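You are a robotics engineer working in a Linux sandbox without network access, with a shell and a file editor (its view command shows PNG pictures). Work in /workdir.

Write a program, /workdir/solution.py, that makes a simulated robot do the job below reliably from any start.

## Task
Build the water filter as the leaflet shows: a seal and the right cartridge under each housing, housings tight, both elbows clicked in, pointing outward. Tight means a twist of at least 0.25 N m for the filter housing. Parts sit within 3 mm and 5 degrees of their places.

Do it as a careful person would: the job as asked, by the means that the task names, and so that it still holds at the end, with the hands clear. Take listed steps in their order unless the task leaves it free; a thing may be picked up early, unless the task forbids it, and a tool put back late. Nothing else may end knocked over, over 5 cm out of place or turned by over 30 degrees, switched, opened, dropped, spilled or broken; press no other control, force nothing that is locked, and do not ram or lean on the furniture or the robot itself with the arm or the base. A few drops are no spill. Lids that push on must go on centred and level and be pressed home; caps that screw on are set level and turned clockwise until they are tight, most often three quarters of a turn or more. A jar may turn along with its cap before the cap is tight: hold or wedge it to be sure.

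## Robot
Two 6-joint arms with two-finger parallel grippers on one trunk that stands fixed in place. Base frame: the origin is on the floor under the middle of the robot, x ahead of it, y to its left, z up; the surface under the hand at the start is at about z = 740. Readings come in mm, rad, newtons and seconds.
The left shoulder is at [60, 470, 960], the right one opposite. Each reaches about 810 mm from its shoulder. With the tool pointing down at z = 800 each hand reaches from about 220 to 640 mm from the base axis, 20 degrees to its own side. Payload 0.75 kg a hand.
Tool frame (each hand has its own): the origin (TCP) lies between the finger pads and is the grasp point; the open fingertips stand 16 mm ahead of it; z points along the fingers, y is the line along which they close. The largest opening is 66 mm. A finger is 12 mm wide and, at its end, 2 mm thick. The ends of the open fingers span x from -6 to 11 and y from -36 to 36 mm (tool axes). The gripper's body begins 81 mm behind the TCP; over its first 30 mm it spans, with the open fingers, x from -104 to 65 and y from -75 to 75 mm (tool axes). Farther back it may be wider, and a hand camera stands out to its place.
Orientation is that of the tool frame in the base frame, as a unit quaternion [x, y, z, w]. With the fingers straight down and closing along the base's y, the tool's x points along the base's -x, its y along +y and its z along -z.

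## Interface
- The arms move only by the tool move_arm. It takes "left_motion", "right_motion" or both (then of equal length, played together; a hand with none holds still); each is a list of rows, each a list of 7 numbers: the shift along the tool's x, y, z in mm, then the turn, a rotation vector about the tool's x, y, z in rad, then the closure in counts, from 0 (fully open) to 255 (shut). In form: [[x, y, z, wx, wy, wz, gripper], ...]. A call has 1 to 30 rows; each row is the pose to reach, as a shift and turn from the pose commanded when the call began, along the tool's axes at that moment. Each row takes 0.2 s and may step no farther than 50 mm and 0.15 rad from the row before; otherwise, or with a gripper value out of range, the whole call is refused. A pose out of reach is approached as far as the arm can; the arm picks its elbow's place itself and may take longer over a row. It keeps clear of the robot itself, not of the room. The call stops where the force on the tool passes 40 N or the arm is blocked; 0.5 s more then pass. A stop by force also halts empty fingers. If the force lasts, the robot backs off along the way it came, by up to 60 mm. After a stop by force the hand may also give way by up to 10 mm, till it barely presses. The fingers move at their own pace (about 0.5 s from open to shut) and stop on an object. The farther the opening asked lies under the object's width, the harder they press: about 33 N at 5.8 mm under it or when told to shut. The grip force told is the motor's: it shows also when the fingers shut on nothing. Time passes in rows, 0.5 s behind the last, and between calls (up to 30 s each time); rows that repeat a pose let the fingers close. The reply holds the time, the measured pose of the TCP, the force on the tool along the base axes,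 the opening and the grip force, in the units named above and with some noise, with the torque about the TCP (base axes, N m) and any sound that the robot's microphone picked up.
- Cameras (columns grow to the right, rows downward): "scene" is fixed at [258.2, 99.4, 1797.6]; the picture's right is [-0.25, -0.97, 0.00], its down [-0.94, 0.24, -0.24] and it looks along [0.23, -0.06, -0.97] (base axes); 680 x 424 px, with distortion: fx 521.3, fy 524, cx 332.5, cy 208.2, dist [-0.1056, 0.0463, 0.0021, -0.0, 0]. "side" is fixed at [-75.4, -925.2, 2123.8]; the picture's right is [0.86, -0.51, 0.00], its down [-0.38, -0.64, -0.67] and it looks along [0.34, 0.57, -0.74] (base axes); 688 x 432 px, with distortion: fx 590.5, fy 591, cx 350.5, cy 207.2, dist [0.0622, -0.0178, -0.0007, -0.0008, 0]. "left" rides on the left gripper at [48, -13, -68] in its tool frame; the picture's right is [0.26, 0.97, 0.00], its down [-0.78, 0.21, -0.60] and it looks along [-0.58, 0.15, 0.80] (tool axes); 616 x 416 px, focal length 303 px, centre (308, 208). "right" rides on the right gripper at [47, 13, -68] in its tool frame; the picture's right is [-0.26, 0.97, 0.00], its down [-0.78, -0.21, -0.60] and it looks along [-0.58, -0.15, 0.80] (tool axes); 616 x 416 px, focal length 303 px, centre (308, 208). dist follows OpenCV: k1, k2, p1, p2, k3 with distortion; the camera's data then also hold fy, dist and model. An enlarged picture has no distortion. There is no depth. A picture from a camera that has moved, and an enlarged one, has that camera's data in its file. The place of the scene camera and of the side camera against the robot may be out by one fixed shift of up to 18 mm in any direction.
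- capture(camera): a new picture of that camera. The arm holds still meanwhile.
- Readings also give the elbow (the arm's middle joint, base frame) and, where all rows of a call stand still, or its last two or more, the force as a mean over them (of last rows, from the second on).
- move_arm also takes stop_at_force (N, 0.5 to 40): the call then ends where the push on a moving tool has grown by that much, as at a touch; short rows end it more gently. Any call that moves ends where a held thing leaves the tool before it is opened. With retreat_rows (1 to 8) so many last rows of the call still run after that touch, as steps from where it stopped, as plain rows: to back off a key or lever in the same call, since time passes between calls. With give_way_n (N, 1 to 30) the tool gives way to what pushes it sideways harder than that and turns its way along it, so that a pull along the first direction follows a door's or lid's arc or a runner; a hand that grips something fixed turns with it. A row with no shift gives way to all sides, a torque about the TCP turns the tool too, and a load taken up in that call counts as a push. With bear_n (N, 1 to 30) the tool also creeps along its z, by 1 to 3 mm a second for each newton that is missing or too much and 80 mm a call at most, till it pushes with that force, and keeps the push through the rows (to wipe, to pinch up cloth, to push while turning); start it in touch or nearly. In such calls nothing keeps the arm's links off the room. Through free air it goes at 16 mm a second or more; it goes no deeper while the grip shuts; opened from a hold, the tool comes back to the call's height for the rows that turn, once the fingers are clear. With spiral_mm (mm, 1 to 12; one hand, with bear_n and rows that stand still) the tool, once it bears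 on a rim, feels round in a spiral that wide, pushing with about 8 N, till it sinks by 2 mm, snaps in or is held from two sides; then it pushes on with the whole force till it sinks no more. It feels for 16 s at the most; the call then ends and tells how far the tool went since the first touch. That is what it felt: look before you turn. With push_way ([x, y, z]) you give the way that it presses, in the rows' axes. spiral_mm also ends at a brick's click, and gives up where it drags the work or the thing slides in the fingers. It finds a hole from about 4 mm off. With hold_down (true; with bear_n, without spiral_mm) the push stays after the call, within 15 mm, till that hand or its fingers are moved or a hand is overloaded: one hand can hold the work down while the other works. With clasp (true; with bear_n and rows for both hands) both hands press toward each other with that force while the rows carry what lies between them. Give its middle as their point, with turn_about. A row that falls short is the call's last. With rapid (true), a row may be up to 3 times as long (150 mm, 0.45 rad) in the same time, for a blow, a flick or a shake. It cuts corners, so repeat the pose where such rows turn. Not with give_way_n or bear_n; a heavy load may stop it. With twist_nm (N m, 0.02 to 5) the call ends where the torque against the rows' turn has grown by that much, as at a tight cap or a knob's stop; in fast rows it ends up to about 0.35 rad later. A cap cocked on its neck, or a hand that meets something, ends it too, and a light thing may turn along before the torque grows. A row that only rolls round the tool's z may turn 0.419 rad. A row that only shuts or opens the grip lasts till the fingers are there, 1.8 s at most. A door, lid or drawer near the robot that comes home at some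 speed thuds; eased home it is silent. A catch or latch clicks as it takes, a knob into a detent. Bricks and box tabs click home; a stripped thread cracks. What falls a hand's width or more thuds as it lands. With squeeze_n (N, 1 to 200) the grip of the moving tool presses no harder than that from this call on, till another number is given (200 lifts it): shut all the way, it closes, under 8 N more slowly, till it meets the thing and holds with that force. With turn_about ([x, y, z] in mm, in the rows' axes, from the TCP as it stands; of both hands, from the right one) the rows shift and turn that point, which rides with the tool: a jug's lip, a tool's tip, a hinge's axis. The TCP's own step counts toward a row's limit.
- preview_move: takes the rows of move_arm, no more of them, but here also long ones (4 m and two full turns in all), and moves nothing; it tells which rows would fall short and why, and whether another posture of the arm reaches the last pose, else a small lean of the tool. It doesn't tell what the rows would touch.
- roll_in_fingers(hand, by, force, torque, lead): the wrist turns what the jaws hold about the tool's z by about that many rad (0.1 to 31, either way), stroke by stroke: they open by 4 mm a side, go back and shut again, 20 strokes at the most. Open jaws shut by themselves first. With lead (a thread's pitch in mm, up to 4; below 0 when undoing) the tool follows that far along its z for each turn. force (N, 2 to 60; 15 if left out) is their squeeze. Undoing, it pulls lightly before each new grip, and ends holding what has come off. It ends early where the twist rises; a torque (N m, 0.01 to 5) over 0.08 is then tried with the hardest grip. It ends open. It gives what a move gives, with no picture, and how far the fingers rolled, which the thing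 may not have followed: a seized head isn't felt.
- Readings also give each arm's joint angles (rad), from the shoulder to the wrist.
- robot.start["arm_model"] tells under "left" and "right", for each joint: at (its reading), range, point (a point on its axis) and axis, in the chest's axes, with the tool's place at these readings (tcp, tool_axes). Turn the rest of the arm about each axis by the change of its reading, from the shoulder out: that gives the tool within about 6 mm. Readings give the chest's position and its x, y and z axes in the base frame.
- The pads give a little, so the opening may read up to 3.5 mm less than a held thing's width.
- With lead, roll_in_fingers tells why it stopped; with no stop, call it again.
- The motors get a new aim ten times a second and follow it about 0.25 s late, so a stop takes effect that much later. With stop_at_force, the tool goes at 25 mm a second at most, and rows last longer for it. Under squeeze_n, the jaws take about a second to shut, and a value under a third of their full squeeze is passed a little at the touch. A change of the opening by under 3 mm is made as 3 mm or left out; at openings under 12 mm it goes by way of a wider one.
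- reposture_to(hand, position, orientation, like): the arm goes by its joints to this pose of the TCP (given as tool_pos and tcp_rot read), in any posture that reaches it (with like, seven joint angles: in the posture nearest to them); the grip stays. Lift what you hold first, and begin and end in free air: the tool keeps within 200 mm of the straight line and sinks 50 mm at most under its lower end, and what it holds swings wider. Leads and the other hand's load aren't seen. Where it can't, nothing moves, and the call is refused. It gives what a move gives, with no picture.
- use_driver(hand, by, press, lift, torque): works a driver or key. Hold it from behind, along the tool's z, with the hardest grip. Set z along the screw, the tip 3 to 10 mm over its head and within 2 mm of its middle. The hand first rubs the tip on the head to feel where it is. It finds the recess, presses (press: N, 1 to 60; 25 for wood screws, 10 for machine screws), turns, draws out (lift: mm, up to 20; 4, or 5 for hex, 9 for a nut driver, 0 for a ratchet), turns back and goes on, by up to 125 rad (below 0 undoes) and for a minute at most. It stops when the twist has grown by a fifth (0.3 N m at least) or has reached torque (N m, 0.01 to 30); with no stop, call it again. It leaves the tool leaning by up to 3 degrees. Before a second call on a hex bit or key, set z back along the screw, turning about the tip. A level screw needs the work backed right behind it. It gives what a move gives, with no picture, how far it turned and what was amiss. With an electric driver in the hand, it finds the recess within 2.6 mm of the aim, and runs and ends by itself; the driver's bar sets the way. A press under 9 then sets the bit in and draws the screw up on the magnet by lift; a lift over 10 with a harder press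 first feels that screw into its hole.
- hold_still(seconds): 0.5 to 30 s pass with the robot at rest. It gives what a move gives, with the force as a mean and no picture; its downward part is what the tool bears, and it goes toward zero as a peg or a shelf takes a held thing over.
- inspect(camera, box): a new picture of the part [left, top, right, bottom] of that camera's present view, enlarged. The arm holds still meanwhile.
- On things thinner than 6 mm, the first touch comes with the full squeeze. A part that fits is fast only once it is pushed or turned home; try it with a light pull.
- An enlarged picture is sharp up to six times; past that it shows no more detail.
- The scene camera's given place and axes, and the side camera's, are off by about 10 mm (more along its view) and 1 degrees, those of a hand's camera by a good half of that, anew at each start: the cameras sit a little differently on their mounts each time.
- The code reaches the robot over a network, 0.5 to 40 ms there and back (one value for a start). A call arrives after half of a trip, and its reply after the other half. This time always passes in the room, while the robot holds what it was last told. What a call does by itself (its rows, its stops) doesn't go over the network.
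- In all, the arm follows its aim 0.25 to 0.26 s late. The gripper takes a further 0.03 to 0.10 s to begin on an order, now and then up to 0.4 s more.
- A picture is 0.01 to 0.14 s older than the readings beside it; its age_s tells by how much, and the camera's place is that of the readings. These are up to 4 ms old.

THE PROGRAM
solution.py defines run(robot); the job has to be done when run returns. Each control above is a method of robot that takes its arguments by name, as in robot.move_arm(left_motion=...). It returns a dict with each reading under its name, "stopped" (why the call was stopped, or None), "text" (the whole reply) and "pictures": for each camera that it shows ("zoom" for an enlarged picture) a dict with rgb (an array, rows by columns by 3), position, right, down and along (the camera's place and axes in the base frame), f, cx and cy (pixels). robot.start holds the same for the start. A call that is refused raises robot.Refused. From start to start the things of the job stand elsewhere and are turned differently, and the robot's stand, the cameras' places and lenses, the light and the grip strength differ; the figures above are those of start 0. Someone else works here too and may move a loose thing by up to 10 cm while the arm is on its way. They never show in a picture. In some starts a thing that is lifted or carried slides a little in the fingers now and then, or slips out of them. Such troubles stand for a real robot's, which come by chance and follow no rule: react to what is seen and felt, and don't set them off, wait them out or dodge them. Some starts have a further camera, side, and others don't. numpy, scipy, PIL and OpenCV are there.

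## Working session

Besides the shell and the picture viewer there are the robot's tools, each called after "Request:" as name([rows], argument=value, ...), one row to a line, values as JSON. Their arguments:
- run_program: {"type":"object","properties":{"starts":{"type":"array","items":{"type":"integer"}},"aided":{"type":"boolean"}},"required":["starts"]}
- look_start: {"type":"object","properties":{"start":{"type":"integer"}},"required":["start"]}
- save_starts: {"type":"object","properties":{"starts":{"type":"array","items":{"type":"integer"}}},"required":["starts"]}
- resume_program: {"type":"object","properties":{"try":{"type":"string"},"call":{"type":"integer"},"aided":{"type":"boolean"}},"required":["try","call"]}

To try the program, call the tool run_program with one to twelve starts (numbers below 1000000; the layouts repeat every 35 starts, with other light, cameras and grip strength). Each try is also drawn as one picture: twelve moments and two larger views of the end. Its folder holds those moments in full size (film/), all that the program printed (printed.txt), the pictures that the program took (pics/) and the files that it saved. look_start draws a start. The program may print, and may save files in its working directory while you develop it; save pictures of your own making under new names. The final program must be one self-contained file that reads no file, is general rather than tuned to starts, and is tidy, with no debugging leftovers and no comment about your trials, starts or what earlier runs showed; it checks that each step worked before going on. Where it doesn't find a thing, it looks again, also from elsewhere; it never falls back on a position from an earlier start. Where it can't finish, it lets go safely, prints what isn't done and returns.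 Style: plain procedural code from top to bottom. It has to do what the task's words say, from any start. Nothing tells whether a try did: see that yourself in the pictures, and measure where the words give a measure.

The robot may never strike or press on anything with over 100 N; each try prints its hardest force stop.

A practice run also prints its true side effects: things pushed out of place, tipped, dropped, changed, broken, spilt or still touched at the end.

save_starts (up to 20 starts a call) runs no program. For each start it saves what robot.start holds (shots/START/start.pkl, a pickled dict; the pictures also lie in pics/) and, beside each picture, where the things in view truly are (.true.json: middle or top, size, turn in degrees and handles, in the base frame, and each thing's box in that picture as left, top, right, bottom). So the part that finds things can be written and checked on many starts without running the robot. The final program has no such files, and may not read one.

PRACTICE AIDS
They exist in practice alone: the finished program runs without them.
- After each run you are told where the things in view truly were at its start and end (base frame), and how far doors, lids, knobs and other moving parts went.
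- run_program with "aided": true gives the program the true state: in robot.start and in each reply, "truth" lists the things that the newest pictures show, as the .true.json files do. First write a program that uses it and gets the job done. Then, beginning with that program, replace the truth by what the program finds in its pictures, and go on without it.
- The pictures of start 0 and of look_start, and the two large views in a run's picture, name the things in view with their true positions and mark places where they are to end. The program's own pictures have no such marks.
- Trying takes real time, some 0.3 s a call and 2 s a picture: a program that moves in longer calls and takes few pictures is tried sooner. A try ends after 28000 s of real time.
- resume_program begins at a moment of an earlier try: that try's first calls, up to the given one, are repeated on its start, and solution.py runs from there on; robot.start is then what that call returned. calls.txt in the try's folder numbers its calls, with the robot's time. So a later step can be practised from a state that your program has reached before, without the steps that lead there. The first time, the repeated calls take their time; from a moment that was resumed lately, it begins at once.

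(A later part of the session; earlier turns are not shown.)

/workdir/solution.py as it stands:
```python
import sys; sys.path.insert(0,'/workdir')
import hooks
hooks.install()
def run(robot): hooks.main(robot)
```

Request:
run_program(starts=[17,20,21,24,26,27,29,30,31,14,28,23], aided=true)

```text
start 17: the program ran to its end; ended at 1520 s after 875 calls; force stops 0; side effects: none; picture: runs/040_start17/film.png
truly, at the start (base frame, mm): seal ring middle [563.0, -254.0, 760.0], turned -90.0 degrees; sediment cartridge middle [335.0, 411.0, 791.0], turned -76.0 degrees; seal ring middle [564.0, -344.0, 760.0], turned -90.0 degrees; carbon cartridge middle [302.0, 151.0, 791.0], turned 135.0 degrees; seal ring middle [626.0, -299.0, 760.0], turned -90.0 degrees; softener cartridge middle [479.0, 258.0, 791.0], turned -89.0 degrees; filter housing middle [594.0, 160.0, 769.0], turned -158.0 degrees; filter housing middle [626.0, 302.0, 769.0], turned 76.0 degrees; filter housing middle [612.0, 411.0, 769.0], turned -160.0 degrees; red elbow middle [460.0, -536.0, 749.0], turned 29.0 degrees; blue elbow middle [706.0, -363.0, 749.0], turned 162.0 degrees; parts board middle [597.0, -331.0, 750.0], turned -90.0 degrees
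truly, at the end (base frame, mm): seal ring middle [480.0, 84.0, 782.0], turned -33.0 degrees; sediment cartridge middle [480.0, 84.0, 843.0], turned -58.0 degrees; seal ring middle [480.0, -85.0, 782.0], turned -46.0 degrees; carbon cartridge middle [480.0, 0.0, 843.0], turned 176.0 degrees; seal ring middle [480.0, 0.0, 782.0], turned -35.0 degrees; softener cartridge middle [480.0, -86.0, 843.0], turned -62.0 degrees; filter housing middle [480.0, -85.0, 855.0], turned 151.0 degrees; filter housing middle [480.0, 0.0, 855.0], turned 172.0 degrees; filter housing middle [480.0, 85.0, 855.0], turned 41.0 degrees; red elbow middle [480.0, 156.0, 789.0], turned -91.0 degrees; blue elbow middle [480.0, -156.0, 789.0], turned -91.0 degrees
The filter is built.

start 20: the program ran to its end; ended at 1578 s after 925 calls; force stops 0; side effects: none; picture: runs/040_start20/film.png
truly, at the start (base frame, mm): seal ring middle [435.0, -289.0, 760.0], turned -88.0 degrees; sediment cartridge middle [420.0, 416.0, 791.0], turned -104.0 degrees; seal ring middle [438.0, -379.0, 760.0], turned -88.0 degrees; carbon cartridge middle [371.0, 174.0, 791.0], turned -14.0 degrees; seal ring middle [500.0, -332.0, 760.0], turned -88.0 degrees; softener cartridge middle [343.0, 237.0, 791.0], turned -93.0 degrees; filter housing middle [594.0, 188.0, 769.0], turned -166.0 degrees; filter housing middle [567.0, 274.0, 769.0], turned 3.0 degrees; filter housing middle [646.0, 390.0, 769.0], turned 121.0 degrees; red elbow middle [397.0, -467.0, 753.0], turned 150.0 degrees; blue elbow middle [735.0, -387.0, 749.0], turned -150.0 degrees; parts board middle [471.0, -365.0, 750.0], turned -88.0 degrees
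truly, at the end (base frame, mm): seal ring middle [480.0, 85.0, 782.0], turned 177.0 degrees; sediment cartridge middle [481.0, 84.0, 843.0], turned -135.0 degrees; seal ring middle [480.0, -85.0, 782.0], turned -10.0 degrees; carbon cartridge middle [480.0, 0.0, 843.0], turned 19.0 degrees; seal ring middle [480.0, 0.0, 782.0], turned 173.0 degrees; softener cartridge middle [480.0, -85.0, 843.0], turned -39.0 degrees; filter housing middle [480.0, -85.0, 855.0], turned 176.0 degrees; filter housing middle [480.0, 0.0, 855.0], turned 179.0 degrees; filter housing middle [480.0, 85.0, 855.0], turned -175.0 degrees; red elbow middle [480.0, 156.0, 789.0], turned -91.0 degrees; blue elbow middle [480.0, -156.0, 789.0], turned -90.0 degrees
The filter is built.

start 21: the program ran to its end; ended at 1547 s after 956 calls; force stops 0; side effects: none; picture: runs/040_start21/film.png
truly, at the start (base frame, mm): seal ring middle [563.0, -278.0, 760.0], turned -77.0 degrees; sediment cartridge middle [374.0, 361.0, 791.0], turned 170.0 degrees; seal ring middle [583.0, -366.0, 760.0], turned -77.0 degrees; carbon cartridge middle [331.0, 133.0, 791.0], turned 36.0 degrees; seal ring middle [634.0, -308.0, 760.0], turned -77.0 degrees; softener cartridge middle [468.0, 333.0, 791.0], turned -81.0 degrees; filter housing middle [608.0, 195.0, 769.0], turned 43.0 degrees; filter housing middle [564.0, 311.0, 811.0], turned -95.0 degrees; filter housing middle [648.0, 454.0, 769.0], turned 126.0 degrees; red elbow middle [439.0, -271.0, 749.0], turned -179.0 degrees; blue elbow middle [611.0, -465.0, 751.0], turned 28.0 degrees; parts board middle [612.0, -346.0, 750.0], turned -77.0 degrees
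truly, at the end (base frame, mm): seal ring middle [480.0, 85.0, 782.0], turned -21.0 degrees; sediment cartridge middle [481.0, 84.0, 843.0], turned 113.0 degrees; seal ring middle [480.0, -85.0, 782.0], turned -39.0 degrees; carbon cartridge middle [479.0, -1.0, 843.0], turned 64.0 degrees; seal ring middle [480.0, 0.0, 782.0], turned -25.0 degrees; filter housing middle [480.0, -85.0, 855.0], turned 170.0 degrees; filter housing middle [480.0, 0.0, 855.0], turned -143.0 degrees; filter housing middle [480.0, 85.0, 855.0], turned 178.0 degrees; red elbow middle [480.0, 156.0, 789.0], turned -91.0 degrees; blue elbow middle [480.0, -156.0, 789.0], turned -90.0 degrees
The filter is built.

start 24: the program ran to its end; ended at 1483 s after 812 calls; force stops 0; side effects: none; picture: runs/040_start24/film.png
truly, at the start (base frame, mm): seal ring middle [538.0, -199.0, 760.0], turned -88.0 degrees; sediment cartridge middle [461.0, 484.0, 791.0], turned -12.0 degrees; seal ring middle [542.0, -289.0, 760.0], turned -88.0 degrees; carbon cartridge middle [472.0, 336.0, 791.0], turned -84.0 degrees; seal ring middle [603.0, -241.0, 760.0], turned -88.0 degrees; softener cartridge middle [396.0, 329.0, 791.0], turned -77.0 degrees; filter housing middle [568.0, 203.0, 769.0], turned 106.0 degrees; filter housing middle [595.0, 345.0, 811.0], turned -90.0 degrees; filter housing middle [660.0, 399.0, 769.0], turned -63.0 degrees; red elbow middle [415.0, -391.0, 749.0], turned 59.0 degrees; blue elbow middle [501.0, -443.0, 749.0], turned 31.0 degrees; parts board middle [574.0, -274.0, 750.0], turned -88.0 degrees
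truly, at the end (base frame, mm): seal ring middle [480.0, 135.0, 782.0], turned -37.0 degrees; sediment cartridge middle [481.0, 134.0, 843.0], turned -54.0 degrees; seal ring middle [479.0, -35.0, 782.0], turned -38.0 degrees; carbon cartridge middle [481.0, 49.0, 843.0], turned -109.0 degrees; seal ring middle [480.0, 50.0, 782.0], turned -23.0 degrees; softener cartridge middle [480.0, -34.0, 843.0], turned -142.0 degrees; filter housing middle [480.0, -35.0, 855.0], turned -175.0 degrees; filter housing middle [480.0, 50.0, 855.0], turned -113.0 degrees; filter housing middle [480.0, 135.0, 855.0], turned 44.0 degrees; red elbow middle [480.0, 206.0, 789.0], turned -90.0 degrees; blue elbow middle [480.0, -106.0, 789.0], turned -89.0 degrees
The filter is built.

start 26: the program ran to its end; ended at 1602 s after 919 calls; force stops 0; side effects: none; picture: runs/040_start26/film.png
truly, at the start (base frame, mm): seal ring middle [544.0, -305.0, 760.0], turned -87.0 degrees; sediment cartridge middle [403.0, 291.0, 791.0], turned 98.0 degrees; seal ring middle [549.0, -395.0, 760.0], turned -87.0 degrees; carbon cartridge middle [521.0, 178.0, 791.0], turned 87.0 degrees; seal ring middle [609.0, -346.0, 760.0], turned -87.0 degrees; softener cartridge middle [490.0, 246.0, 791.0], turned -83.0 degrees; filter housing middle [640.0, 158.0, 769.0], turned 75.0 degrees; filter housing middle [688.0, 249.0, 811.0], turned -88.0 degrees; filter housing middle [601.0, 344.0, 769.0], turned -151.0 degrees; red elbow middle [344.0, -495.0, 749.0], turned -84.0 degrees; blue elbow middle [451.0, -491.0, 749.0], turned -118.0 degrees; parts board middle [581.0, -380.0, 750.0], turned -87.0 degrees
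truly, at the end (base frame, mm): seal ring middle [480.0, 35.0, 782.0], turned -16.0 degrees; sediment cartridge middle [481.0, 34.0, 843.0], turned 116.0 degrees; seal ring middle [480.0, -135.0, 782.0], turned -54.0 degrees; carbon cartridge middle [479.0, -52.0, 843.0], turned 98.0 degrees; seal ring middle [480.0, -50.0, 782.0], turned -40.0 degrees; softener cartridge middle [480.0, -136.0, 843.0], turned -15.0 degrees; filter housing middle [480.0, -135.0, 855.0], turned -174.0 degrees; filter housing middle [480.0, -50.0, 855.0], turned -107.0 degrees; filter housing middle [480.0, 35.0, 855.0], turned 76.0 degrees; red elbow middle [480.0, 106.0, 789.0], turned -91.0 degrees; blue elbow middle [480.0, -206.0, 789.0], turned -89.0 degrees
The filter is built.

start 27: the program ran to its end; ended at 1723 s after 1010 calls; force stops 1, the hardest at 40 N; side effects: none; picture: runs/040_start27/film.png
truly, at the start (base frame, mm): seal ring middle [499.0, -249.0, 760.0], turned -82.0 degrees; sediment cartridge middle [424.0, 442.0, 791.0], turned 32.0 degrees; seal ring middle [512.0, -338.0, 760.0], turned -82.0 degrees; carbon cartridge middle [310.0, 130.0, 791.0], turned 105.0 degrees; seal ring middle [568.0, -285.0, 760.0], turned -82.0 degrees; softener cartridge middle [358.0, 281.0, 791.0], turned 136.0 degrees; filter housing middle [588.0, 144.0, 769.0], turned -68.0 degrees; filter housing middle [602.0, 314.0, 769.0], turned -176.0 degrees; filter housing middle [619.0, 466.0, 769.0], turned 52.0 degrees; red elbow middle [393.0, -507.0, 749.0], turned 23.0 degrees; blue elbow middle [571.0, -441.0, 752.0], turned -87.0 degrees; parts board middle [543.0, -321.0, 750.0], turned -82.0 degrees
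truly, at the end (base frame, mm): seal ring middle [480.0, 86.0, 782.0], turned -29.0 degrees; sediment cartridge middle [481.0, 84.0, 843.0], turned -6.0 degrees; seal ring middle [480.0, -85.0, 782.0], turned -83.0 degrees; carbon cartridge middle [480.0, -1.0, 843.0], turned 145.0 degrees; seal ring middle [480.0, 0.0, 782.0], turned -36.0 degrees; softener cartridge middle [480.0, -86.0, 843.0], turned 34.0 degrees; filter housing middle [480.0, -85.0, 855.0], turned 161.0 degrees; filter housing middle [480.0, 0.0, 855.0], turned -177.0 degrees; filter housing middle [480.0, 85.0, 855.0], turned -150.0 degrees; red elbow middle [480.0, 156.0, 789.0], turned -91.0 degrees; blue elbow middle [480.0, -156.0, 789.0], turned -91.0 degrees
The filter is built.

start 29: the program ran to its end; ended at 1858 s after 1130 calls; force stops 0; side effects: none; picture: runs/040_start29/film.png
truly, at the start (base frame, mm): seal ring middle [493.0, -150.0, 760.0], turned -90.0 degrees; sediment cartridge middle [399.0, 467.0, 791.0], turned -37.0 degrees; seal ring middle [492.0, -240.0, 760.0], turned -90.0 degrees; carbon cartridge middle [355.0, 356.0, 791.0], turned -166.0 degrees; seal ring middle [556.0, -196.0, 760.0], turned -90.0 degrees; softener cartridge middle [541.0, 458.0, 791.0], turned -87.0 degrees; filter housing middle [596.0, 118.0, 769.0], turned 127.0 degrees; filter housing middle [578.0, 339.0, 769.0], turned 124.0 degrees; filter housing middle [673.0, 385.0, 811.0], turned -128.0 degrees; red elbow middle [468.0, -380.0, 749.0], turned -39.0 degrees; blue elbow middle [676.0, -326.0, 749.0], turned 85.0 degrees; parts board middle [525.0, -228.0, 750.0], turned -90.0 degrees
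truly, at the end (base frame, mm): sediment cartridge middle [481.0, 184.0, 843.0], turned -68.0 degrees; seal ring middle [480.0, 15.0, 782.0], turned -26.0 degrees; carbon cartridge middle [480.0, 99.0, 843.0], turned 175.0 degrees; seal ring middle [480.0, 100.0, 782.0], turned 8.0 degrees; softener cartridge middle [480.0, 15.0, 843.0], turned -160.0 degrees; filter housing middle [480.0, 15.0, 855.0], turned -168.0 degrees; filter housing middle [480.0, 100.0, 855.0], turned 106.0 degrees; filter housing middle [480.0, 185.0, 855.0], turned -152.0 degrees; red elbow middle [480.0, 256.0, 789.0], turned -88.0 degrees; blue elbow middle [480.0, -56.0, 789.0], turned -90.0 degrees
The filter is built.

start 30: the program ran to its end; ended at 1576 s after 861 calls; force stops 0; side effects: none; picture: runs/040_start30/film.png
truly, at the start (base frame, mm): seal ring middle [517.0, -142.0, 760.0], turned -85.0 degrees; sediment cartridge middle [434.0, 589.0, 791.0], turned 98.0 degrees; seal ring middle [525.0, -232.0, 760.0], turned -85.0 degrees; carbon cartridge middle [374.0, 236.0, 791.0], turned -135.0 degrees; seal ring middle [584.0, -181.0, 760.0], turned -85.0 degrees; softener cartridge middle [350.0, 443.0, 791.0], turned -155.0 degrees; filter housing middle [597.0, 245.0, 811.0], turned -66.0 degrees; filter housing middle [583.0, 382.0, 769.0], turned -95.0 degrees; filter housing middle [534.0, 527.0, 811.0], turned -75.0 degrees; red elbow middle [488.0, -342.0, 749.0], turned 37.0 degrees; blue elbow middle [629.0, -373.0, 749.0], turned 159.0 degrees; parts board middle [557.0, -216.0, 750.0], turned -85.0 degrees
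truly, at the end (base frame, mm): seal ring middle [480.0, 185.0, 782.0], turned -30.0 degrees; sediment cartridge middle [480.0, 184.0, 843.0], turned 52.0 degrees; seal ring middle [480.0, 15.0, 782.0], turned -26.0 degrees; carbon cartridge middle [479.0, 100.0, 843.0], turned -133.0 degrees; seal ring middle [479.0, 101.0, 782.0], turned -19.0 degrees; softener cartridge middle [481.0, 15.0, 843.0], turned 114.0 degrees; filter housing middle [480.0, 15.0, 855.0], turned -102.0 degrees; filter housing middle [480.0, 100.0, 855.0], turned 174.0 degrees; filter housing middle [480.0, 185.0, 855.0], turned -120.0 degrees; red elbow middle [480.0, 256.0, 789.0], turned -92.0 degrees; blue elbow middle [480.0, -56.0, 789.0], turned -89.0 degrees
The filter is built.

start 31: the program ran to its end; ended at 1484 s after 821 calls; force stops 0; side effects: none; picture: runs/040_start31/film.png
truly, at the start (base frame, mm): seal ring middle [567.0, -219.0, 760.0], turned -101.0 degrees; sediment cartridge middle [302.0, 385.0, 791.0], turned -92.0 degrees; seal ring middle [549.0, -307.0, 760.0], turned -101.0 degrees; carbon cartridge middle [465.0, 267.0, 791.0], turned -149.0 degrees; seal ring middle [620.0, -276.0, 760.0], turned -101.0 degrees; softener cartridge middle [438.0, 349.0, 791.0], turned -75.0 degrees; filter housing middle [597.0, 164.0, 769.0], turned -172.0 degrees; filter housing middle [603.0, 286.0, 769.0], turned -153.0 degrees; filter housing middle [570.0, 469.0, 769.0], turned 137.0 degrees; red elbow middle [439.0, -531.0, 749.0], turned -33.0 degrees; blue elbow middle [650.0, -373.0, 750.0], turned 93.0 degrees; parts board middle [584.0, -301.0, 750.0], turned -101.0 degrees
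truly, at the end (base frame, mm): seal ring middle [480.0, 85.0, 782.0], turned -50.0 degrees; sediment cartridge middle [481.0, 85.0, 843.0], turned -65.0 degrees; seal ring middle [480.0, -85.0, 782.0], turned -40.0 degrees; carbon cartridge middle [479.0, 0.0, 843.0], turned -138.0 degrees; seal ring middle [481.0, 0.0, 782.0], turned -59.0 degrees; softener cartridge middle [481.0, -86.0, 843.0], turned -45.0 degrees; filter housing middle [480.0, -85.0, 855.0], turned 160.0 degrees; filter housing middle [480.0, 0.0, 855.0], turned 177.0 degrees; filter housing middle [480.0, 85.0, 855.0], turned 170.0 degrees; red elbow middle [480.0, 156.0, 789.0], turned -91.0 degrees; blue elbow middle [480.0, -156.0, 789.0], turned -90.0 degrees
The filter is built.

start 14: the program ran to its end; ended at 1828 s after 1082 calls; force stops 0; side effects: none; picture: runs/040_start14/film.png
truly, at the start (base frame, mm): seal ring middle [668.0, -302.0, 760.0], turned -114.0 degrees; sediment cartridge middle [426.0, 375.0, 791.0], turned -69.0 degrees; seal ring middle [632.0, -385.0, 760.0], turned -114.0 degrees; carbon cartridge middle [343.0, 57.0, 791.0], turned -112.0 degrees; seal ring middle [708.0, -369.0, 760.0], turned -114.0 degrees; softener cartridge middle [441.0, 292.0, 791.0], turned 60.0 degrees; filter housing middle [577.0, 95.0, 769.0], turned 161.0 degrees; filter housing middle [566.0, 248.0, 769.0], turned -127.0 degrees; filter housing middle [572.0, 353.0, 769.0], turned -115.0 degrees; red elbow middle [419.0, -490.0, 749.0], turned -58.0 degrees; blue elbow middle [694.0, -503.0, 754.0], turned 162.0 degrees
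truly, at the end (base frame, mm): seal ring middle [480.0, -135.0, 782.0], turned -104.0 degrees; sediment cartridge middle [481.0, 34.0, 843.0], turned -63.0 degrees; seal ring middle [480.0, 35.0, 782.0], turned -33.0 degrees; carbon cartridge middle [481.0, -49.0, 843.0], turned -138.0 degrees; seal ring middle [480.0, -50.0, 782.0], turned -78.0 degrees; softener cartridge middle [479.0, -135.0, 843.0], turned -74.0 degrees; filter housing middle [480.0, 35.0, 855.0], turned 23.0 degrees; filter housing middle [480.0, -135.0, 855.0], turned -1.0 degrees; filter housing middle [480.0, -50.0, 855.0], turned 169.0 degrees; red elbow middle [480.0, 106.0, 789.0], turned -91.0 degrees; blue elbow middle [480.0, -206.0, 789.0], turned -90.0 degrees
The filter is built.

start 28: the program ran to its end; ended at 1754 s after 1050 calls; force stops 0; side effects: none; picture: runs/040_start28/film.png
truly, at the start (base frame, mm): seal ring middle [487.0, -206.0, 760.0], turned -104.0 degrees; sediment cartridge middle [513.0, 339.0, 791.0], turned -173.0 degrees; seal ring middle [465.0, -294.0, 760.0], turned -104.0 degrees; carbon cartridge middle [588.0, 258.0, 791.0], turned -71.0 degrees; seal ring middle [537.0, -265.0, 760.0], turned -104.0 degrees; softener cartridge middle [442.0, 338.0, 791.0], turned -108.0 degrees; filter housing middle [679.0, 194.0, 769.0], turned -69.0 degrees; filter housing middle [616.0, 338.0, 811.0], turned -85.0 degrees; filter housing middle [692.0, 453.0, 769.0], turned -121.0 degrees; red elbow middle [568.0, -461.0, 749.0], turned 9.0 degrees; blue elbow middle [774.0, -402.0, 749.0], turned -77.0 degrees; parts board middle [501.0, -289.0, 750.0], turned -104.0 degrees
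truly, at the end (base frame, mm): 
The filter is built.

start 23: the program ran to its end; ended at 1602 s after 935 calls; force stops 0; side effects: none; picture: runs/040_start23/film.png
truly, at the start (base frame, mm): seal ring middle [529.0, -227.0, 760.0], turned -67.0 degrees; sediment cartridge middle [456.0, 461.0, 791.0], turned 68.0 degrees; seal ring middle [564.0, -310.0, 760.0], turned -67.0 degrees; carbon cartridge middle [439.0, 192.0, 791.0], turned -161.0 degrees; seal ring middle [605.0, -244.0, 760.0], turned -67.0 degrees; softener cartridge middle [422.0, 282.0, 791.0], turned -58.0 degrees; filter housing middle [655.0, 172.0, 769.0], turned 99.0 degrees; filter housing middle [633.0, 307.0, 811.0], turned -101.0 degrees; filter housing middle [625.0, 448.0, 811.0], turned -106.0 degrees; red elbow middle [740.0, -443.0, 749.0], turned -162.0 degrees; blue elbow middle [705.0, -358.0, 755.0], turned 18.0 degrees
truly, at the end (base frame, mm): seal ring middle [530.0, 135.0, 782.0], turned 11.0 degrees; sediment cartridge middle [530.0, 134.0, 843.0], turned 36.0 degrees; seal ring middle [530.0, -35.0, 782.0], turned -72.0 degrees; carbon cartridge middle [531.0, 49.0, 843.0], turned -142.0 degrees; seal ring middle [530.0, 50.0, 782.0], turned -96.0 degrees; softener cartridge middle [530.0, -37.0, 843.0], turned -14.0 degrees; filter housing middle [530.0, 50.0, 855.0], turned -159.0 degrees; filter housing middle [530.0, -35.0, 855.0], turned -162.0 degrees; filter housing middle [530.0, 135.0, 855.0], turned -153.0 degrees; red elbow middle [530.0, 206.0, 789.0], turned -90.0 degrees; blue elbow middle [530.0, -106.0, 789.0], turned -90.0 degrees
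The filter is built.
```

```bash
cd /workdir && python rep.py 040 | tail -60
```

```text
040_start14 |seal-inl@44 SET_DOWN60 SET_DOWN60 SET_DOWN60 SET_DOWN60 SET_DOWN60 put_aside63 |seal-inl2@68 fit2:0.10 study74 PICK74 |seal-inl3@79 |seal-mid@109 |seal-out@139 |soft-out@168 |carb-mid@207 LOWER231 |sedi-inl@261 |hous-out@299 via fit27:0.47 study305 PICK305 |hous-out2@310 SET_DOWN322 put_aside334 |hous-out3@339 SET_DOWN350 put_aside368 |hous-out4@373 n0.62 n0.77 |hous-mid@475 LOWER499 n1.04 |hous-inl@587 n0.60 n0.57 |redE-inl@707 via |redE-inl2@745 LOWER778 LOWER800 |blueE-out@879 study883 NOPLAN SHIFT |blueE-out2@918 via |blueE-out3@950 LOWER985 [1033 right hand out of reach, approached as far as arm can: row 4 (row 4: j] |END c1082 t1828 real 2159 waited 1757 cpu 139
040_start17 |seal-inl@40 |seal-mid@68 |seal-out@96 study130 FASTEN130 |seal-out2@134 |soft-out@168 |carb-mid@207 LOWER234 |sedi-inl@263 |hous-out@298 n0.92 |hous-mid@394 n0.80 |hous-inl@494 n0.69 n0.81 |redE-inl@599 via |redE-inl2@626 |blueE-out@739 via |blueE-out2@771 |END c875 t1520 real 1819 waited 1491 cpu 99
040_start20 |seal-inl@51 |seal-mid@82 LOWER101 |seal-out@124 |soft-out@155 |carb-mid@199 |sedi-inl@242 |hous-out@292 LOWER319 n0.85 |hous-mid@404 via |hous-mid2@435 n0.75 |hous-inl@532 n0.86 |redE-inl@629 study633 via |redE-inl2@667 |blueE-out@782 via |blueE-out2@813 |END c925 t1578 real 1955 waited 1560 cpu 123
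040_start21 |seal-inl@43 |seal-mid@74 |seal-out@106 |soft-out@138 |carb-mid@181 LOWER211 |sedi-inl@240 LOWER268 LOWER286 LOWER304 |hous-out@332 via fit30:0.49 study338 PICK338 |hous-out2@345 via |hous-out3@376 n0.82 |hous-mid@477 n0.74 |hous-inl@578 n0.76 |redE-inl@671 via |redE-inl2@702 |blueE-out@814 study818 via |blueE-out2@849 |END c956 t1547 real 1936 waited 1549 cpu 122
040_start23 |seal-inl@38 via |seal-inl2@64 |seal-mid@92 |seal-out@119 |soft-out@146 LOWER174 LOWER192 |carb-mid@221 |sedi-inl@259 |hous-out@299 NOPLAN study304 n0.77 |hous-mid@410 n0.90 |hous-inl@514 n0.72 |redE-inl@606 via |redE-inl2@632 |blueE-out@746 study750 via |blueE-out2@782 |END c935 t1602 real 1865 waited 1560 cpu 98
040_start24 |seal-inl@40 fit2:0.46 LOWER53 |seal-mid@73 |seal-out@103 |soft-out@132 |carb-mid@175 |sedi-inl@216 |hous-out@258 via |hous-out2@288 n0.93 |hous-mid@382 n0.78 |hous-inl@477 n0.71 |redE-inl@572 via |redE-inl2@600 |blueE-out@714 |END c812 t1482 real 1814 waited 1455 cpu 101
040_start26 |seal-inl@40 |seal-mid@69 |seal-out@98 |soft-out@127 |carb-mid@173 |sedi-inl@213 |hous-out@253 via fit22:0.53 |hous-out2@283 n0.74 |hous-mid@377 n0.92 |hous-inl@501 n0.74 |redE-inl@600 via |redE-inl2@630 |blueE-out@731 [840 heard: pop] pull_out866 |END c919 t1601 real 1898 waited 1546 cpu 100
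040_start27 |seal-inl@42 |seal-mid@72 |seal-out@101 |soft-out@131 LOWER159 LOWER173 |carb-mid@200 LOWER223 LOWER241 LOWER259 LOWER277 |sedi-inl@307 |hous-out@349 via |hous-out2@377 LOWER400 n0.88 |hous-mid@482 [494 (left hand): held thing left tool ] SET_DOWN494 put_aside497 |hous-mid2@502 n0.85 [592 (left hand): force on tool passed its limit at 40 N  ] |hous-inl@599 via fit49:0.32 study605 PICK605 |hous-inl2@610 via fit52:0.44 study638 |hous-inl3@643 n0.90 |redE-inl@733 via |redE-inl2@762 |blueE-out@869 study873 via |blueE-out2@902 |END c1010 t1723 real 2081 waited 1676 cpu 139
040_start28 |seal-inl@42 via |seal-inl2@70 |seal-mid@99 |seal-out@128 |soft-out@157 LOWER175 fit14:0.51 fit15:0.49 LOWER188 LOWER202 fit18:0.54 fit19:0.51 LOWER214 LOWER221 SET_DOWN221 LOWER227 SET_DOWN228 SET_DOWN228 SET_DOWN228 put_aside240 |soft-out2@245 fit21:0.54 fit22:0.40 LOWER259 fit23:0.45 LOWER262 fit24:0.40 LOWER265 fit25:0.44 fit26:0.40 LOWER280 fit27:0.40 LOWER287 SET_DOWN287 LOWER294 SET_DOWN295 put_aside307 |soft-out3@312 fit28:0.48 study318 PICK318 |soft-out4@323 |carb-mid@364 |sedi-inl@402 |hous-out@439 via fit42:0.54 |hous-out2@472 n0.79 |hous-mid@567 n0.83 |hous-inl@669 n0.93 |redE-inl@761 via |redE-inl2@791 |blueE-out@938 |END c1050 t1754 real 2063 waited 1738 cpu 103
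040_start29 |seal-inl@45 via |seal-inl2@73 |seal-mid@105 LOWER125 |seal-out@146 |soft-out@175 |carb-mid@216 |sedi-inl@254 |hous-out@296 n0.27 n0.22 n0.27 n0.84 FASTEN418 |hous-out2@424 n0.80 FASTEN442 LOWER471 LOWER488 LOWER503 LOWER520 LOWER534 SET_DOWN535 put_aside550 |hous-out3@555 n0.86 |hous-mid@578 n0.53 n0.73 |hous-inl@685 n0.90 |redE-inl@781 via |redE-inl2@815 LOWER854 LOWER878 |blueE-out@969 via |blueE-out2@997 fit68:0.00 fit69:0.00 study1003! PICK1003 |blueE-out3@1008 |END c1130 t1858 real 2220 waited 1829 cpu 123
040_start30 |seal-inl@43 via |seal-inl2@73 |seal-mid@102 |seal-out@132 |soft-out@162 |carb-mid@197 |sedi-inl@237 LOWER264 |hous-out@297 n0.82 |hous-mid@399 n0.75 |hous-inl@494 n1.01 |redE-inl@587 study591 via |redE-inl2@619 |blueE-out@711 via study738 |blueE-out2@743 |END c861 t1576 real 1871 waited 1517 cpu 106
040_start31 |seal-inl@44 |seal-mid@73 |seal-out@102 |soft-out@131 |carb-mid@169 |sedi-inl@209 |hous-out@251 n0.74 |hous-mid@351 n0.94 |hous-inl@448 n0.84 |redE-inl@541 via |redE-inl2@570 [626 left hand out of reach, approached as far as arm can: row 2 (row 2: jo] |blueE-out@676 study680 via |blueE-out2@709 |END c821 t1484 real 1831 waited 1463 cpu 108
```

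```bash
cd /workdir && cat build.sh && wc -l src/*.py && ls runs | tail -15
```

```text
cat src/*.py > solution.py; python -m py_compile solution.py && awk 'length>120{print FILENAME":"FNR": "length}' src/*.py; wc -l solution.py
  129 src/10_geom.py
  225 src/20_arm.py
  272 src/30_vision.py
   35 src/35_pictures.py
  206 src/40_things.py
  175 src/50_room.py
  132 src/60_calibration.py
  102 src/65_survey.py
  207 src/70_grasps.py
  304 src/80_handling.py
   89 src/85_housings.py
  116 src/88_elbows.py
  144 src/90_main.py
 2136 total
038_start7
038_start8
039_start0
040_start14
040_start17
040_start20
040_start21
040_start23
040_start24
040_start26
040_start27
040_start28
040_start29
040_start30
040_start31
```

```bash
cd /workdir && ls runs/040_start28 | grep -v -E '^(fit|state)' ; cat runs/040_start28/printed.txt | tail -5; ls runs/040_start28/film; tail -15 runs/040_start28/log.txt | cut -c1-220
```

```text
any029.pkl
calls.txt
film
film.png
log.txt
pics
printed.txt
solution.py
start.pkl
sv01.jpg
sv01.pkl
trace.pkl
The filter is built.
00_0s.png
01_72s.png
02_141s.png
03_201s.png
04_279s.png
05_432s.png
06_594s.png
07_913s.png
08_1069s.png
09_1252s.png
10_1546s.png
11_1754s.png
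  fit80 c1022 fit_at_seat share 0.99 n 97 moved [ 0.7 -0.1 -1.3] [ 0.3  0.3 -1.2] lean 0.4 hd -90.8 | true-est [ 240.4 -302.4  -41. ] tilt 90 yaw -77.0
  glide c1029 short -0.0 [ 0.2 -0.   0.4 -0.2 -0.2 -0.1] F [-6.9 -7.2  4.5]
  shut c1030 -> 32.9 33.7
  is_loose c1031 True 7.0 [6.3, 8.2, -6.0]
  bear c1035 7.0 False [-0.6  -2.1   7.   -0.01 -0.19 -0.14] [533.2 -91.7 783.9] hd -89.2 32.9 | true-est [ 240.6 -302.3  -41.1] tilt 90 yaw -77.0
  bear c1036 12.0 False [-2.1  -2.5  13.4   0.12 -0.2   0.04] [533.3 -91.9 783.9] hd -89.4 32.9 | true-est [ 240.6 -302.1  -41. ] tilt 90 yaw -77.0
  bear c1037 16.0 False [-1.1  -3.   16.6   0.24 -0.13  0.21] [533.4 -92.6 783.8] hd -89.6 32.9 | true-est [ 240.5 -301.4  -41. ] tilt 90 yaw -77.0
   # 1038  ['heard: snap']
  bear c1038 20.0 False [-0.5   0.9  20.2  -0.04  0.08 -0.09] [533.7 -92.6 783.1] hd -89.6 32.9 | true-est [ 240.3 -301.4  -40.2] tilt 90 yaw -77.0
  is_loose c1040 False 0.1 [13.2, 14.0, -15.8]
 press_home c1040 True
  fit81 c1044 fit_at_seat share 0.88 n 84 moved [ 0.1 -0.5 -1.6] [-0.4  0.  -0.7] lean 0.4 hd -90.3 | true-est [ 241.  -302.   -40.8] tilt 90 yaw -77.0
 click_in c1044 True
 fasten c1044 True
END c1050 t1754 real 2063 waited 1738 cpu 103
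```

```bash
cd /workdir && cat src/10_geom.py src/20_arm.py
```

```text
"""Builds the water filter: seals, cartridges, housings and elbows, in the leaflet's order.

Lengths are in mm, angles in rad, poses are 4 x 4 matrices in the base frame. The fixed
manifold serves as the target against which the arms and the cameras are calibrated.
"""
from itertools import product
from types import SimpleNamespace as Record

import cv2
import numpy as np
from scipy.spatial.transform import Rotation

# ---------------------------------------------------------------- geometry

UP = np.array([0.0, 0.0, 1.0])


def norm(v):
    return np.linalg.norm(v, axis=-1)


def unit(v):
    v = np.asarray(v, float)
    return v / (norm(v)[..., None] + 1e-12)


def wrap(angle, period=2 * np.pi):
    return (angle + period / 2) % period - period / 2


def rot(vector):
    return cv2.Rodrigues(np.array(vector, float))[0]


def rotvec(R):
    return Rotation.from_matrix(R).as_rotvec()


def spin(axis, angle):
    """Turn(s) about the x (0), y (1) or z (2) axis."""
    angle = np.asarray(angle, float)
    R = np.zeros(angle.shape + (3, 3))
    i, j = (axis + 1) % 3, (axis + 2) % 3
    R[..., axis, axis] = 1
    R[..., i, i] = R[..., j, j] = np.cos(angle)
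    R[..., j, i] = np.sin(angle)
    R[..., i, j] = -np.sin(angle)
    return R


def pose(place=(0, 0, 0), R=np.eye(3)):
    place = np.asarray(place, float)
    T = np.zeros(np.broadcast_shapes(place.shape[:-1], R.shape[:-2]) + (4, 4))
    T[..., :3, :3], T[..., :3, 3], T[..., 3, 3] = R, place, 1
    return T


def inv(T):
    return np.linalg.inv(T)


def twist(x):
    return pose(x[:3], rot(x[3:]))


def untwist(T):
    return np.r_[T[:3, 3], rotvec(T[:3, :3])]


def apply(T, points):
    points = np.asarray(points, float)
    if T.ndim == 2:
        return points @ T[:3, :3].T + T[:3, 3]
    return points @ np.swapaxes(T[..., :3, :3], -1, -2) + T[..., None, :3, 3]


def shifted(T, step):
    T = T.copy()
    T[..., :3, 3] += step
    return T


def difference(A, B):
    """Shift and turn from pose B to pose A, in base axes."""
    return np.r_[A[:3, 3] - B[:3, 3], rotvec(A[:3, :3] @ B[:3, :3].T)]


def moved(T, change):
    return pose(T[:3, 3] + change[:3], rot(change[3:]) @ T[:3, :3])


def turned(T, R, centre):
    """T turned by R about a point."""
    return pose(centre - R @ centre, R) @ T


def align(a, b):
    """The smallest turn that takes direction a to direction b."""
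    axis = np.cross(unit(a), unit(b))
    return rot(unit(axis) * np.arctan2(norm(axis), unit(a) @ unit(b)))


def unspun(T, like):
    """T, turned about its own z axis so as to come nearest to another pose."""
    return pose(T[:3, 3], align(like[:3, 2], T[:3, 2]) @ like[:3, :3])


def heading(v):
    return np.arctan2(v[..., 1], v[..., 0])


def lean(T):
    """Angle of a pose's z axis from the vertical."""
    return np.arccos(np.clip(T[..., 2, 2], -1, 1))


def circle(radius, z, n=32):
    a = np.arange(n) * 2 * np.pi / n
    return np.stack([radius * np.cos(a), radius * np.sin(a), np.full(n, float(z))], 1)


def lathe(*profile, n=32):
    """Corner points of a convex body of revolution; the profile lists (radius, z)."""
    return np.concatenate([circle(r, z, n) for r, z in profile])


def cuboid(low, high):
    return np.array([[x, y, z] for x in (low[0], high[0]) for y in (low[1], high[1])
                     for z in (low[2], high[2])], float)


# ---------------------------------------------------------------- arm model

SIDE = {"left": -1.0, "right": 1.0}
UPPER, FORE, HAND, CRANK = 305.853, 300.0, 199.744, 0.19595
JOINT_LOW = np.array([-2.9, -1.7, 0.45, -2.9, 0.33, -2.9])
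JOINT_HIGH = np.array([2.9, 1.205, 2.9, 2.9, 2.08, 2.9])
GIVE = np.array([5.0, 2.9, 2.9, 17.0, 10.0, 30.0]) * 1e-3    # rad per N m of the arm's own weight
YIELD = np.array([5.0, 7.0, 5.0, 17.0, 11.0, 30.0]) * 1e-3   # the same for a load on the tool
FRICTION = np.array([4.3, 2.0, 2.0, 2.0, 1.2, 4.0]) * 1e-3   # rad that a joint trails by
DRAG = 1.35e-3                                               # and so much more per N m that it bears
OPEN = 66.0
DOWN = np.diag([-1.0, 1.0, -1.0])


def shoulder(hand):
    return np.array([60.0, -470.0 * SIDE[hand], 960.0])


def chain(hand, q):
    """Tool pose, elbow, wrist centre and joint axes at the joint angles q."""
    s = SIDE[hand]
    waist = spin(2, s * q[..., 0])
    elbow = shoulder(hand) + UPPER * (waist @ spin(1, q[..., 1] + CRANK))[..., 2]
    forearm = waist @ spin(1, q[..., 1] + q[..., 2] - np.pi / 2)
    wrist = elbow + FORE * forearm[..., 0]
    rolled = forearm @ spin(0, s * q[..., 3])
    R = rolled @ spin(1, q[..., 4]) @ spin(0, s * q[..., 5]) @ spin(1, np.pi / 2)
    axes = np.stack([s * waist[..., 2], waist[..., 1], waist[..., 1], s * forearm[..., 0],
                     rolled[..., 1], s * R[..., 2]], -2)
    return pose(wrist + HAND * R[..., 2], R), elbow, wrist, axes


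def forward(hand, q):
    return chain(hand, q)[0]


def inverse(hand, T):
    """Joint angles for tool poses; a pose out of reach gives a straight arm."""
    s = SIDE[hand]
    wrist = T[..., :3, 3] - HAND * T[..., :3, 2] - shoulder(hand)
    bend = np.arccos(np.clip((norm(wrist) ** 2 - UPPER ** 2 - FORE ** 2) / (2 * UPPER * FORE), -1, 1))
    raised = np.arctan2(norm(wrist[..., :2]), wrist[..., 2])
    q2 = raised - np.arctan2(FORE * np.sin(bend), UPPER + FORE * np.cos(bend)) - CRANK
    q3 = bend + CRANK
    forearm = spin(2, heading(wrist)) @ spin(1, q2 + q3 - np.pi / 2)
    M = np.swapaxes(forearm, -1, -2) @ T[..., :3, :3] @ spin(1, -np.pi / 2)
    return np.stack([s * heading(wrist), q2, q3, s * np.arctan2(M[..., 1, 0], -M[..., 2, 0]),
                     np.arccos(np.clip(M[..., 0, 0], -1, 1)), s * np.arctan2(M[..., 0, 1], M[..., 0, 2])], -1)


def slack(q):
    """How far the joints are from their nearest limit."""
    return np.minimum(q - JOINT_LOW, JOINT_HIGH - q).min(-1)


def jacobian(hand, q):
    T, elbow, wrist, axes = chain(hand, q)
    pivots = np.array([shoulder(hand), shoulder(hand), elbow, wrist, wrist, wrist])
    return np.vstack([np.cross(axes, T[:3, 3] - pivots).T, axes.T])


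def weight_torque(hand, q):
    """Torque of the arm's own weight on each joint."""
    T, elbow, wrist, axes = chain(hand, q)
    base = shoulder(hand)
    masses = [(1, base + 0.7 * (elbow - base), 0.8), (2, elbow + 0.35 * (wrist - elbow), 0.35),
              (3, elbow + 0.85 * (wrist - elbow), 0.45), (4, wrist + 47 * T[:3, 2], 0.15),
              (5, apply(T, [-15, 0, -120]), 0.7)]
    pivots = [base, base, elbow, wrist, wrist, wrist]
    return np.array([axes[i] @ np.cross(sum(kg * (p - pivots[i]) for k, p, kg in masses if k >= i), -9.81e-3 * UP)
                     for i in range(6)])


def lead(hand, q, way):
    """By how much the order has to lead each joint that is to go this way (-1 to 1), for sag and friction."""
    torque = weight_torque(hand, q)
    return (FRICTION + DRAG * np.abs(torque)) * way - GIVE * torque


def tool_axes(tilt, azimuth, roll=0.0):
    """Fingers down, tilted toward the azimuth; without roll the camera is on the lower side."""
    return spin(2, azimuth) @ spin(1, -np.asarray(tilt)) @ DOWN @ spin(2, roll)


# ---------------------------------------------------------------- arm control

def read_arm(arm, reply):
    """Takes over a reply's readings; joint angles and tool pose are merged into one estimate."""
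    q = np.array(reply[arm.hand + "_joint angles"])[[0, 1, 3, 4, 5, 6]]
    T = pose(reply[arm.hand + "_tool_pos"], Rotation.from_quat(reply[arm.hand + "_tcp_rot"]).as_matrix())
    weight = 1 / np.repeat([0.15, 0.0015], 3)
    A = np.vstack([jacobian(arm.hand, q) * weight[:, None], np.eye(6) / 0.0007])
    b = np.r_[difference(T, forward(arm.hand, q)) * weight, np.zeros(6)]
    arm.read = q + np.linalg.lstsq(A, b, rcond=None)[0]
    arm.width = reply[arm.hand + "_gripper_width"]
    arm.wrench = np.r_[reply[arm.hand + "_wrist_force"], reply[arm.hand + "_wrist_torque"]]


def make_arm(hand, start):
    arm = Record(hand=hand, offsets=np.zeros(6), way=np.zeros(6), trim=np.zeros(6), closure=0, held=None,
                 hold=None, grasp=None)
    read_arm(arm, start)
    guess_aim(arm)
    return arm


def guess_aim(arm):
    """Takes the arm to be commanded to the pose that holds it where it is."""
    arm.aim = forward(arm.hand, arm.read + lead(arm.hand, arm.read, 0.7 * arm.way))
    arm.trim = np.zeros(6)


def joints(arm):
    return arm.read + arm.offsets


def tool(arm):
    return forward(arm.hand, joints(arm))


def send(job, arm, aims, **options):
    """Plays commanded poses as rows; tells whether the call was refused, was stopped or fell short."""
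    rows = [[float(x) for x in untwist(inv(arm.aim) @ T)] + [arm.closure] for T in aims]
    try:
        reply = job.robot.move_arm(**{arm.hand + "_motion": rows}, **options)
    except job.robot.Refused:
        return True
    for each in job.arms.values():
        read_arm(each, reply)
    arm.aim, job.report = aims[-1], reply["text"]
    halted = bool(reply["stopped"]) or "out of reach" in reply["text"]
    if halted:
        arm.way = np.zeros(6)
        guess_aim(arm)
    return halted


def follow(job, arm, path, pace=1.0, rest=1, trend=np.zeros(6), **options):
    """Leads the joints through the path's postures, allowing for sag and friction.

    A joint with a clear trend is taken to go that way. Tells whether the move was halted.
    """
    before = joints(arm)
    orders = [before + wrap(inverse(arm.hand, arm.aim) - before)]
    for q in path:
        change = np.where(np.abs(trend) > 0.002, trend, q - before)
        arm.way = np.where(np.abs(change) > 0.0008, np.sign(change), arm.way)
        order = q - arm.offsets + lead(arm.hand, q, arm.way) + arm.trim
        order[2] = max(order[2], CRANK + 0.03)
        probes = forward(arm.hand, np.linspace(orders[-1], order, 9))
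        steps = np.abs([difference(b, a) for a, b in zip(probes, probes[1:])])
        count = int(8 * max(norm(steps[:, :3]).max() / 44, norm(steps[:, 3:]).max() / 0.135) / pace) + 1
        orders += list(np.linspace(orders[-1], order, max(count, 1 + (len(path) == 1)) + 1)[1:])
        before = q
    aims = list(forward(arm.hand, np.array(orders[1:])))
    for k in range(0, len(aims), 28):
        last = k + 28 >= len(aims)
        if send(job, arm, aims[k:k + 28] + aims[-1:] * (rest * last), **options):
            return True
    return False


def run_length(spare):
    """How many of the values, from the first on, are above zero."""
    return int(np.argmin(np.r_[spare, -1] > 0))


def trace(job, arm, poses, *how):
    """Leads the tool through nearby poses, as far as the wrist need not flip over; tells whether it was halted."""
    path = inverse(arm.hand, np.array(poses))
    count = run_length(1.5 - np.abs(np.diff([joints(arm), *path], axis=0)).max(1))
    return count == 0 or follow(job, arm, path[:count], *how) or count < len(path)


def correct(arm, error):
    """Folds a share of the tool's error (shift and turn) into the arm's trim."""
    weight = np.repeat([1.0, 150.0], 3)
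    J = jacobian(arm.hand, joints(arm)) * weight[:, None]
    step = np.linalg.solve(J.T @ J + 15.0 ** 2 * np.eye(6), J.T @ (error * weight * np.repeat([0.4, 0.25], 3)))
    arm.trim = np.clip(arm.trim + step, -0.04, 0.04)


def glide(job, arm, start, goal, step=8.0, stall=5.0, tolerance=np.inf):
    """Goes the straight line from start to goal, step by step, and keeps the tool on it.

    It ends early where the tool is pushed back and stays behind by stall mm, or stays twice as far behind.
    It lingers at the goal till the tool is within the tolerance of the line. Returns how far it is short of the goal.
    """
    change = difference(goal, start)
    way, count = unit(change[:3]), int(np.ceil(norm(change[:3]) / step))
    trend = (inverse(arm.hand, goal) - inverse(arm.hand, start)) * 8 / norm(change[:3])
    behind = 0.0
    for k in range(count + 6):
        t = min(k / count, 1)
        trend = trend * ((k <= count) | (np.arange(6) == 1))
        T = moved(start, t * change)
        stopped = trace(job, arm, [T], 0.4, 0, trend)
        error = difference(T, tool(arm))
        ahead = way @ error[:3]
        behind = 0.5 * behind + ahead * (k > 1)
        there = t == 1 and ahead < 2.5 and norm(error[:3] - ahead * way) < tolerance
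        if stopped or there or behind > stall * (1 if way @ arm.wrench[:3] < -5.5 else 2):
            break
        correct(arm, error)
    return way @ difference(goal, tool(arm))[:3]


def bear(job, arm, force):
    """Shifts the arm's aim so that the room pushes on the tool with this force; tells whether it was halted."""
    lack = np.r_[(force - arm.wrench[:3]) * 1e-3, -arm.wrench[3:]]
    order = inverse(arm.hand, arm.aim)
    orders = order - np.outer([0.25, 0.5, 0.75, 0.75, 0.75], YIELD * (jacobian(arm.hand, arm.read).T @ lack))
    return send(job, arm, forward(arm.hand, orders))


def closure_for(width):
    return int(np.clip(round(255 * (1 - width / OPEN)), 0, 255))


def set_opening(job, arm, width, **options):
    """Moves the fingers to this opening while the arm stands still."""
    arm.closure = closure_for(width)
    send(job, arm, [arm.aim] * 3, **options)
```

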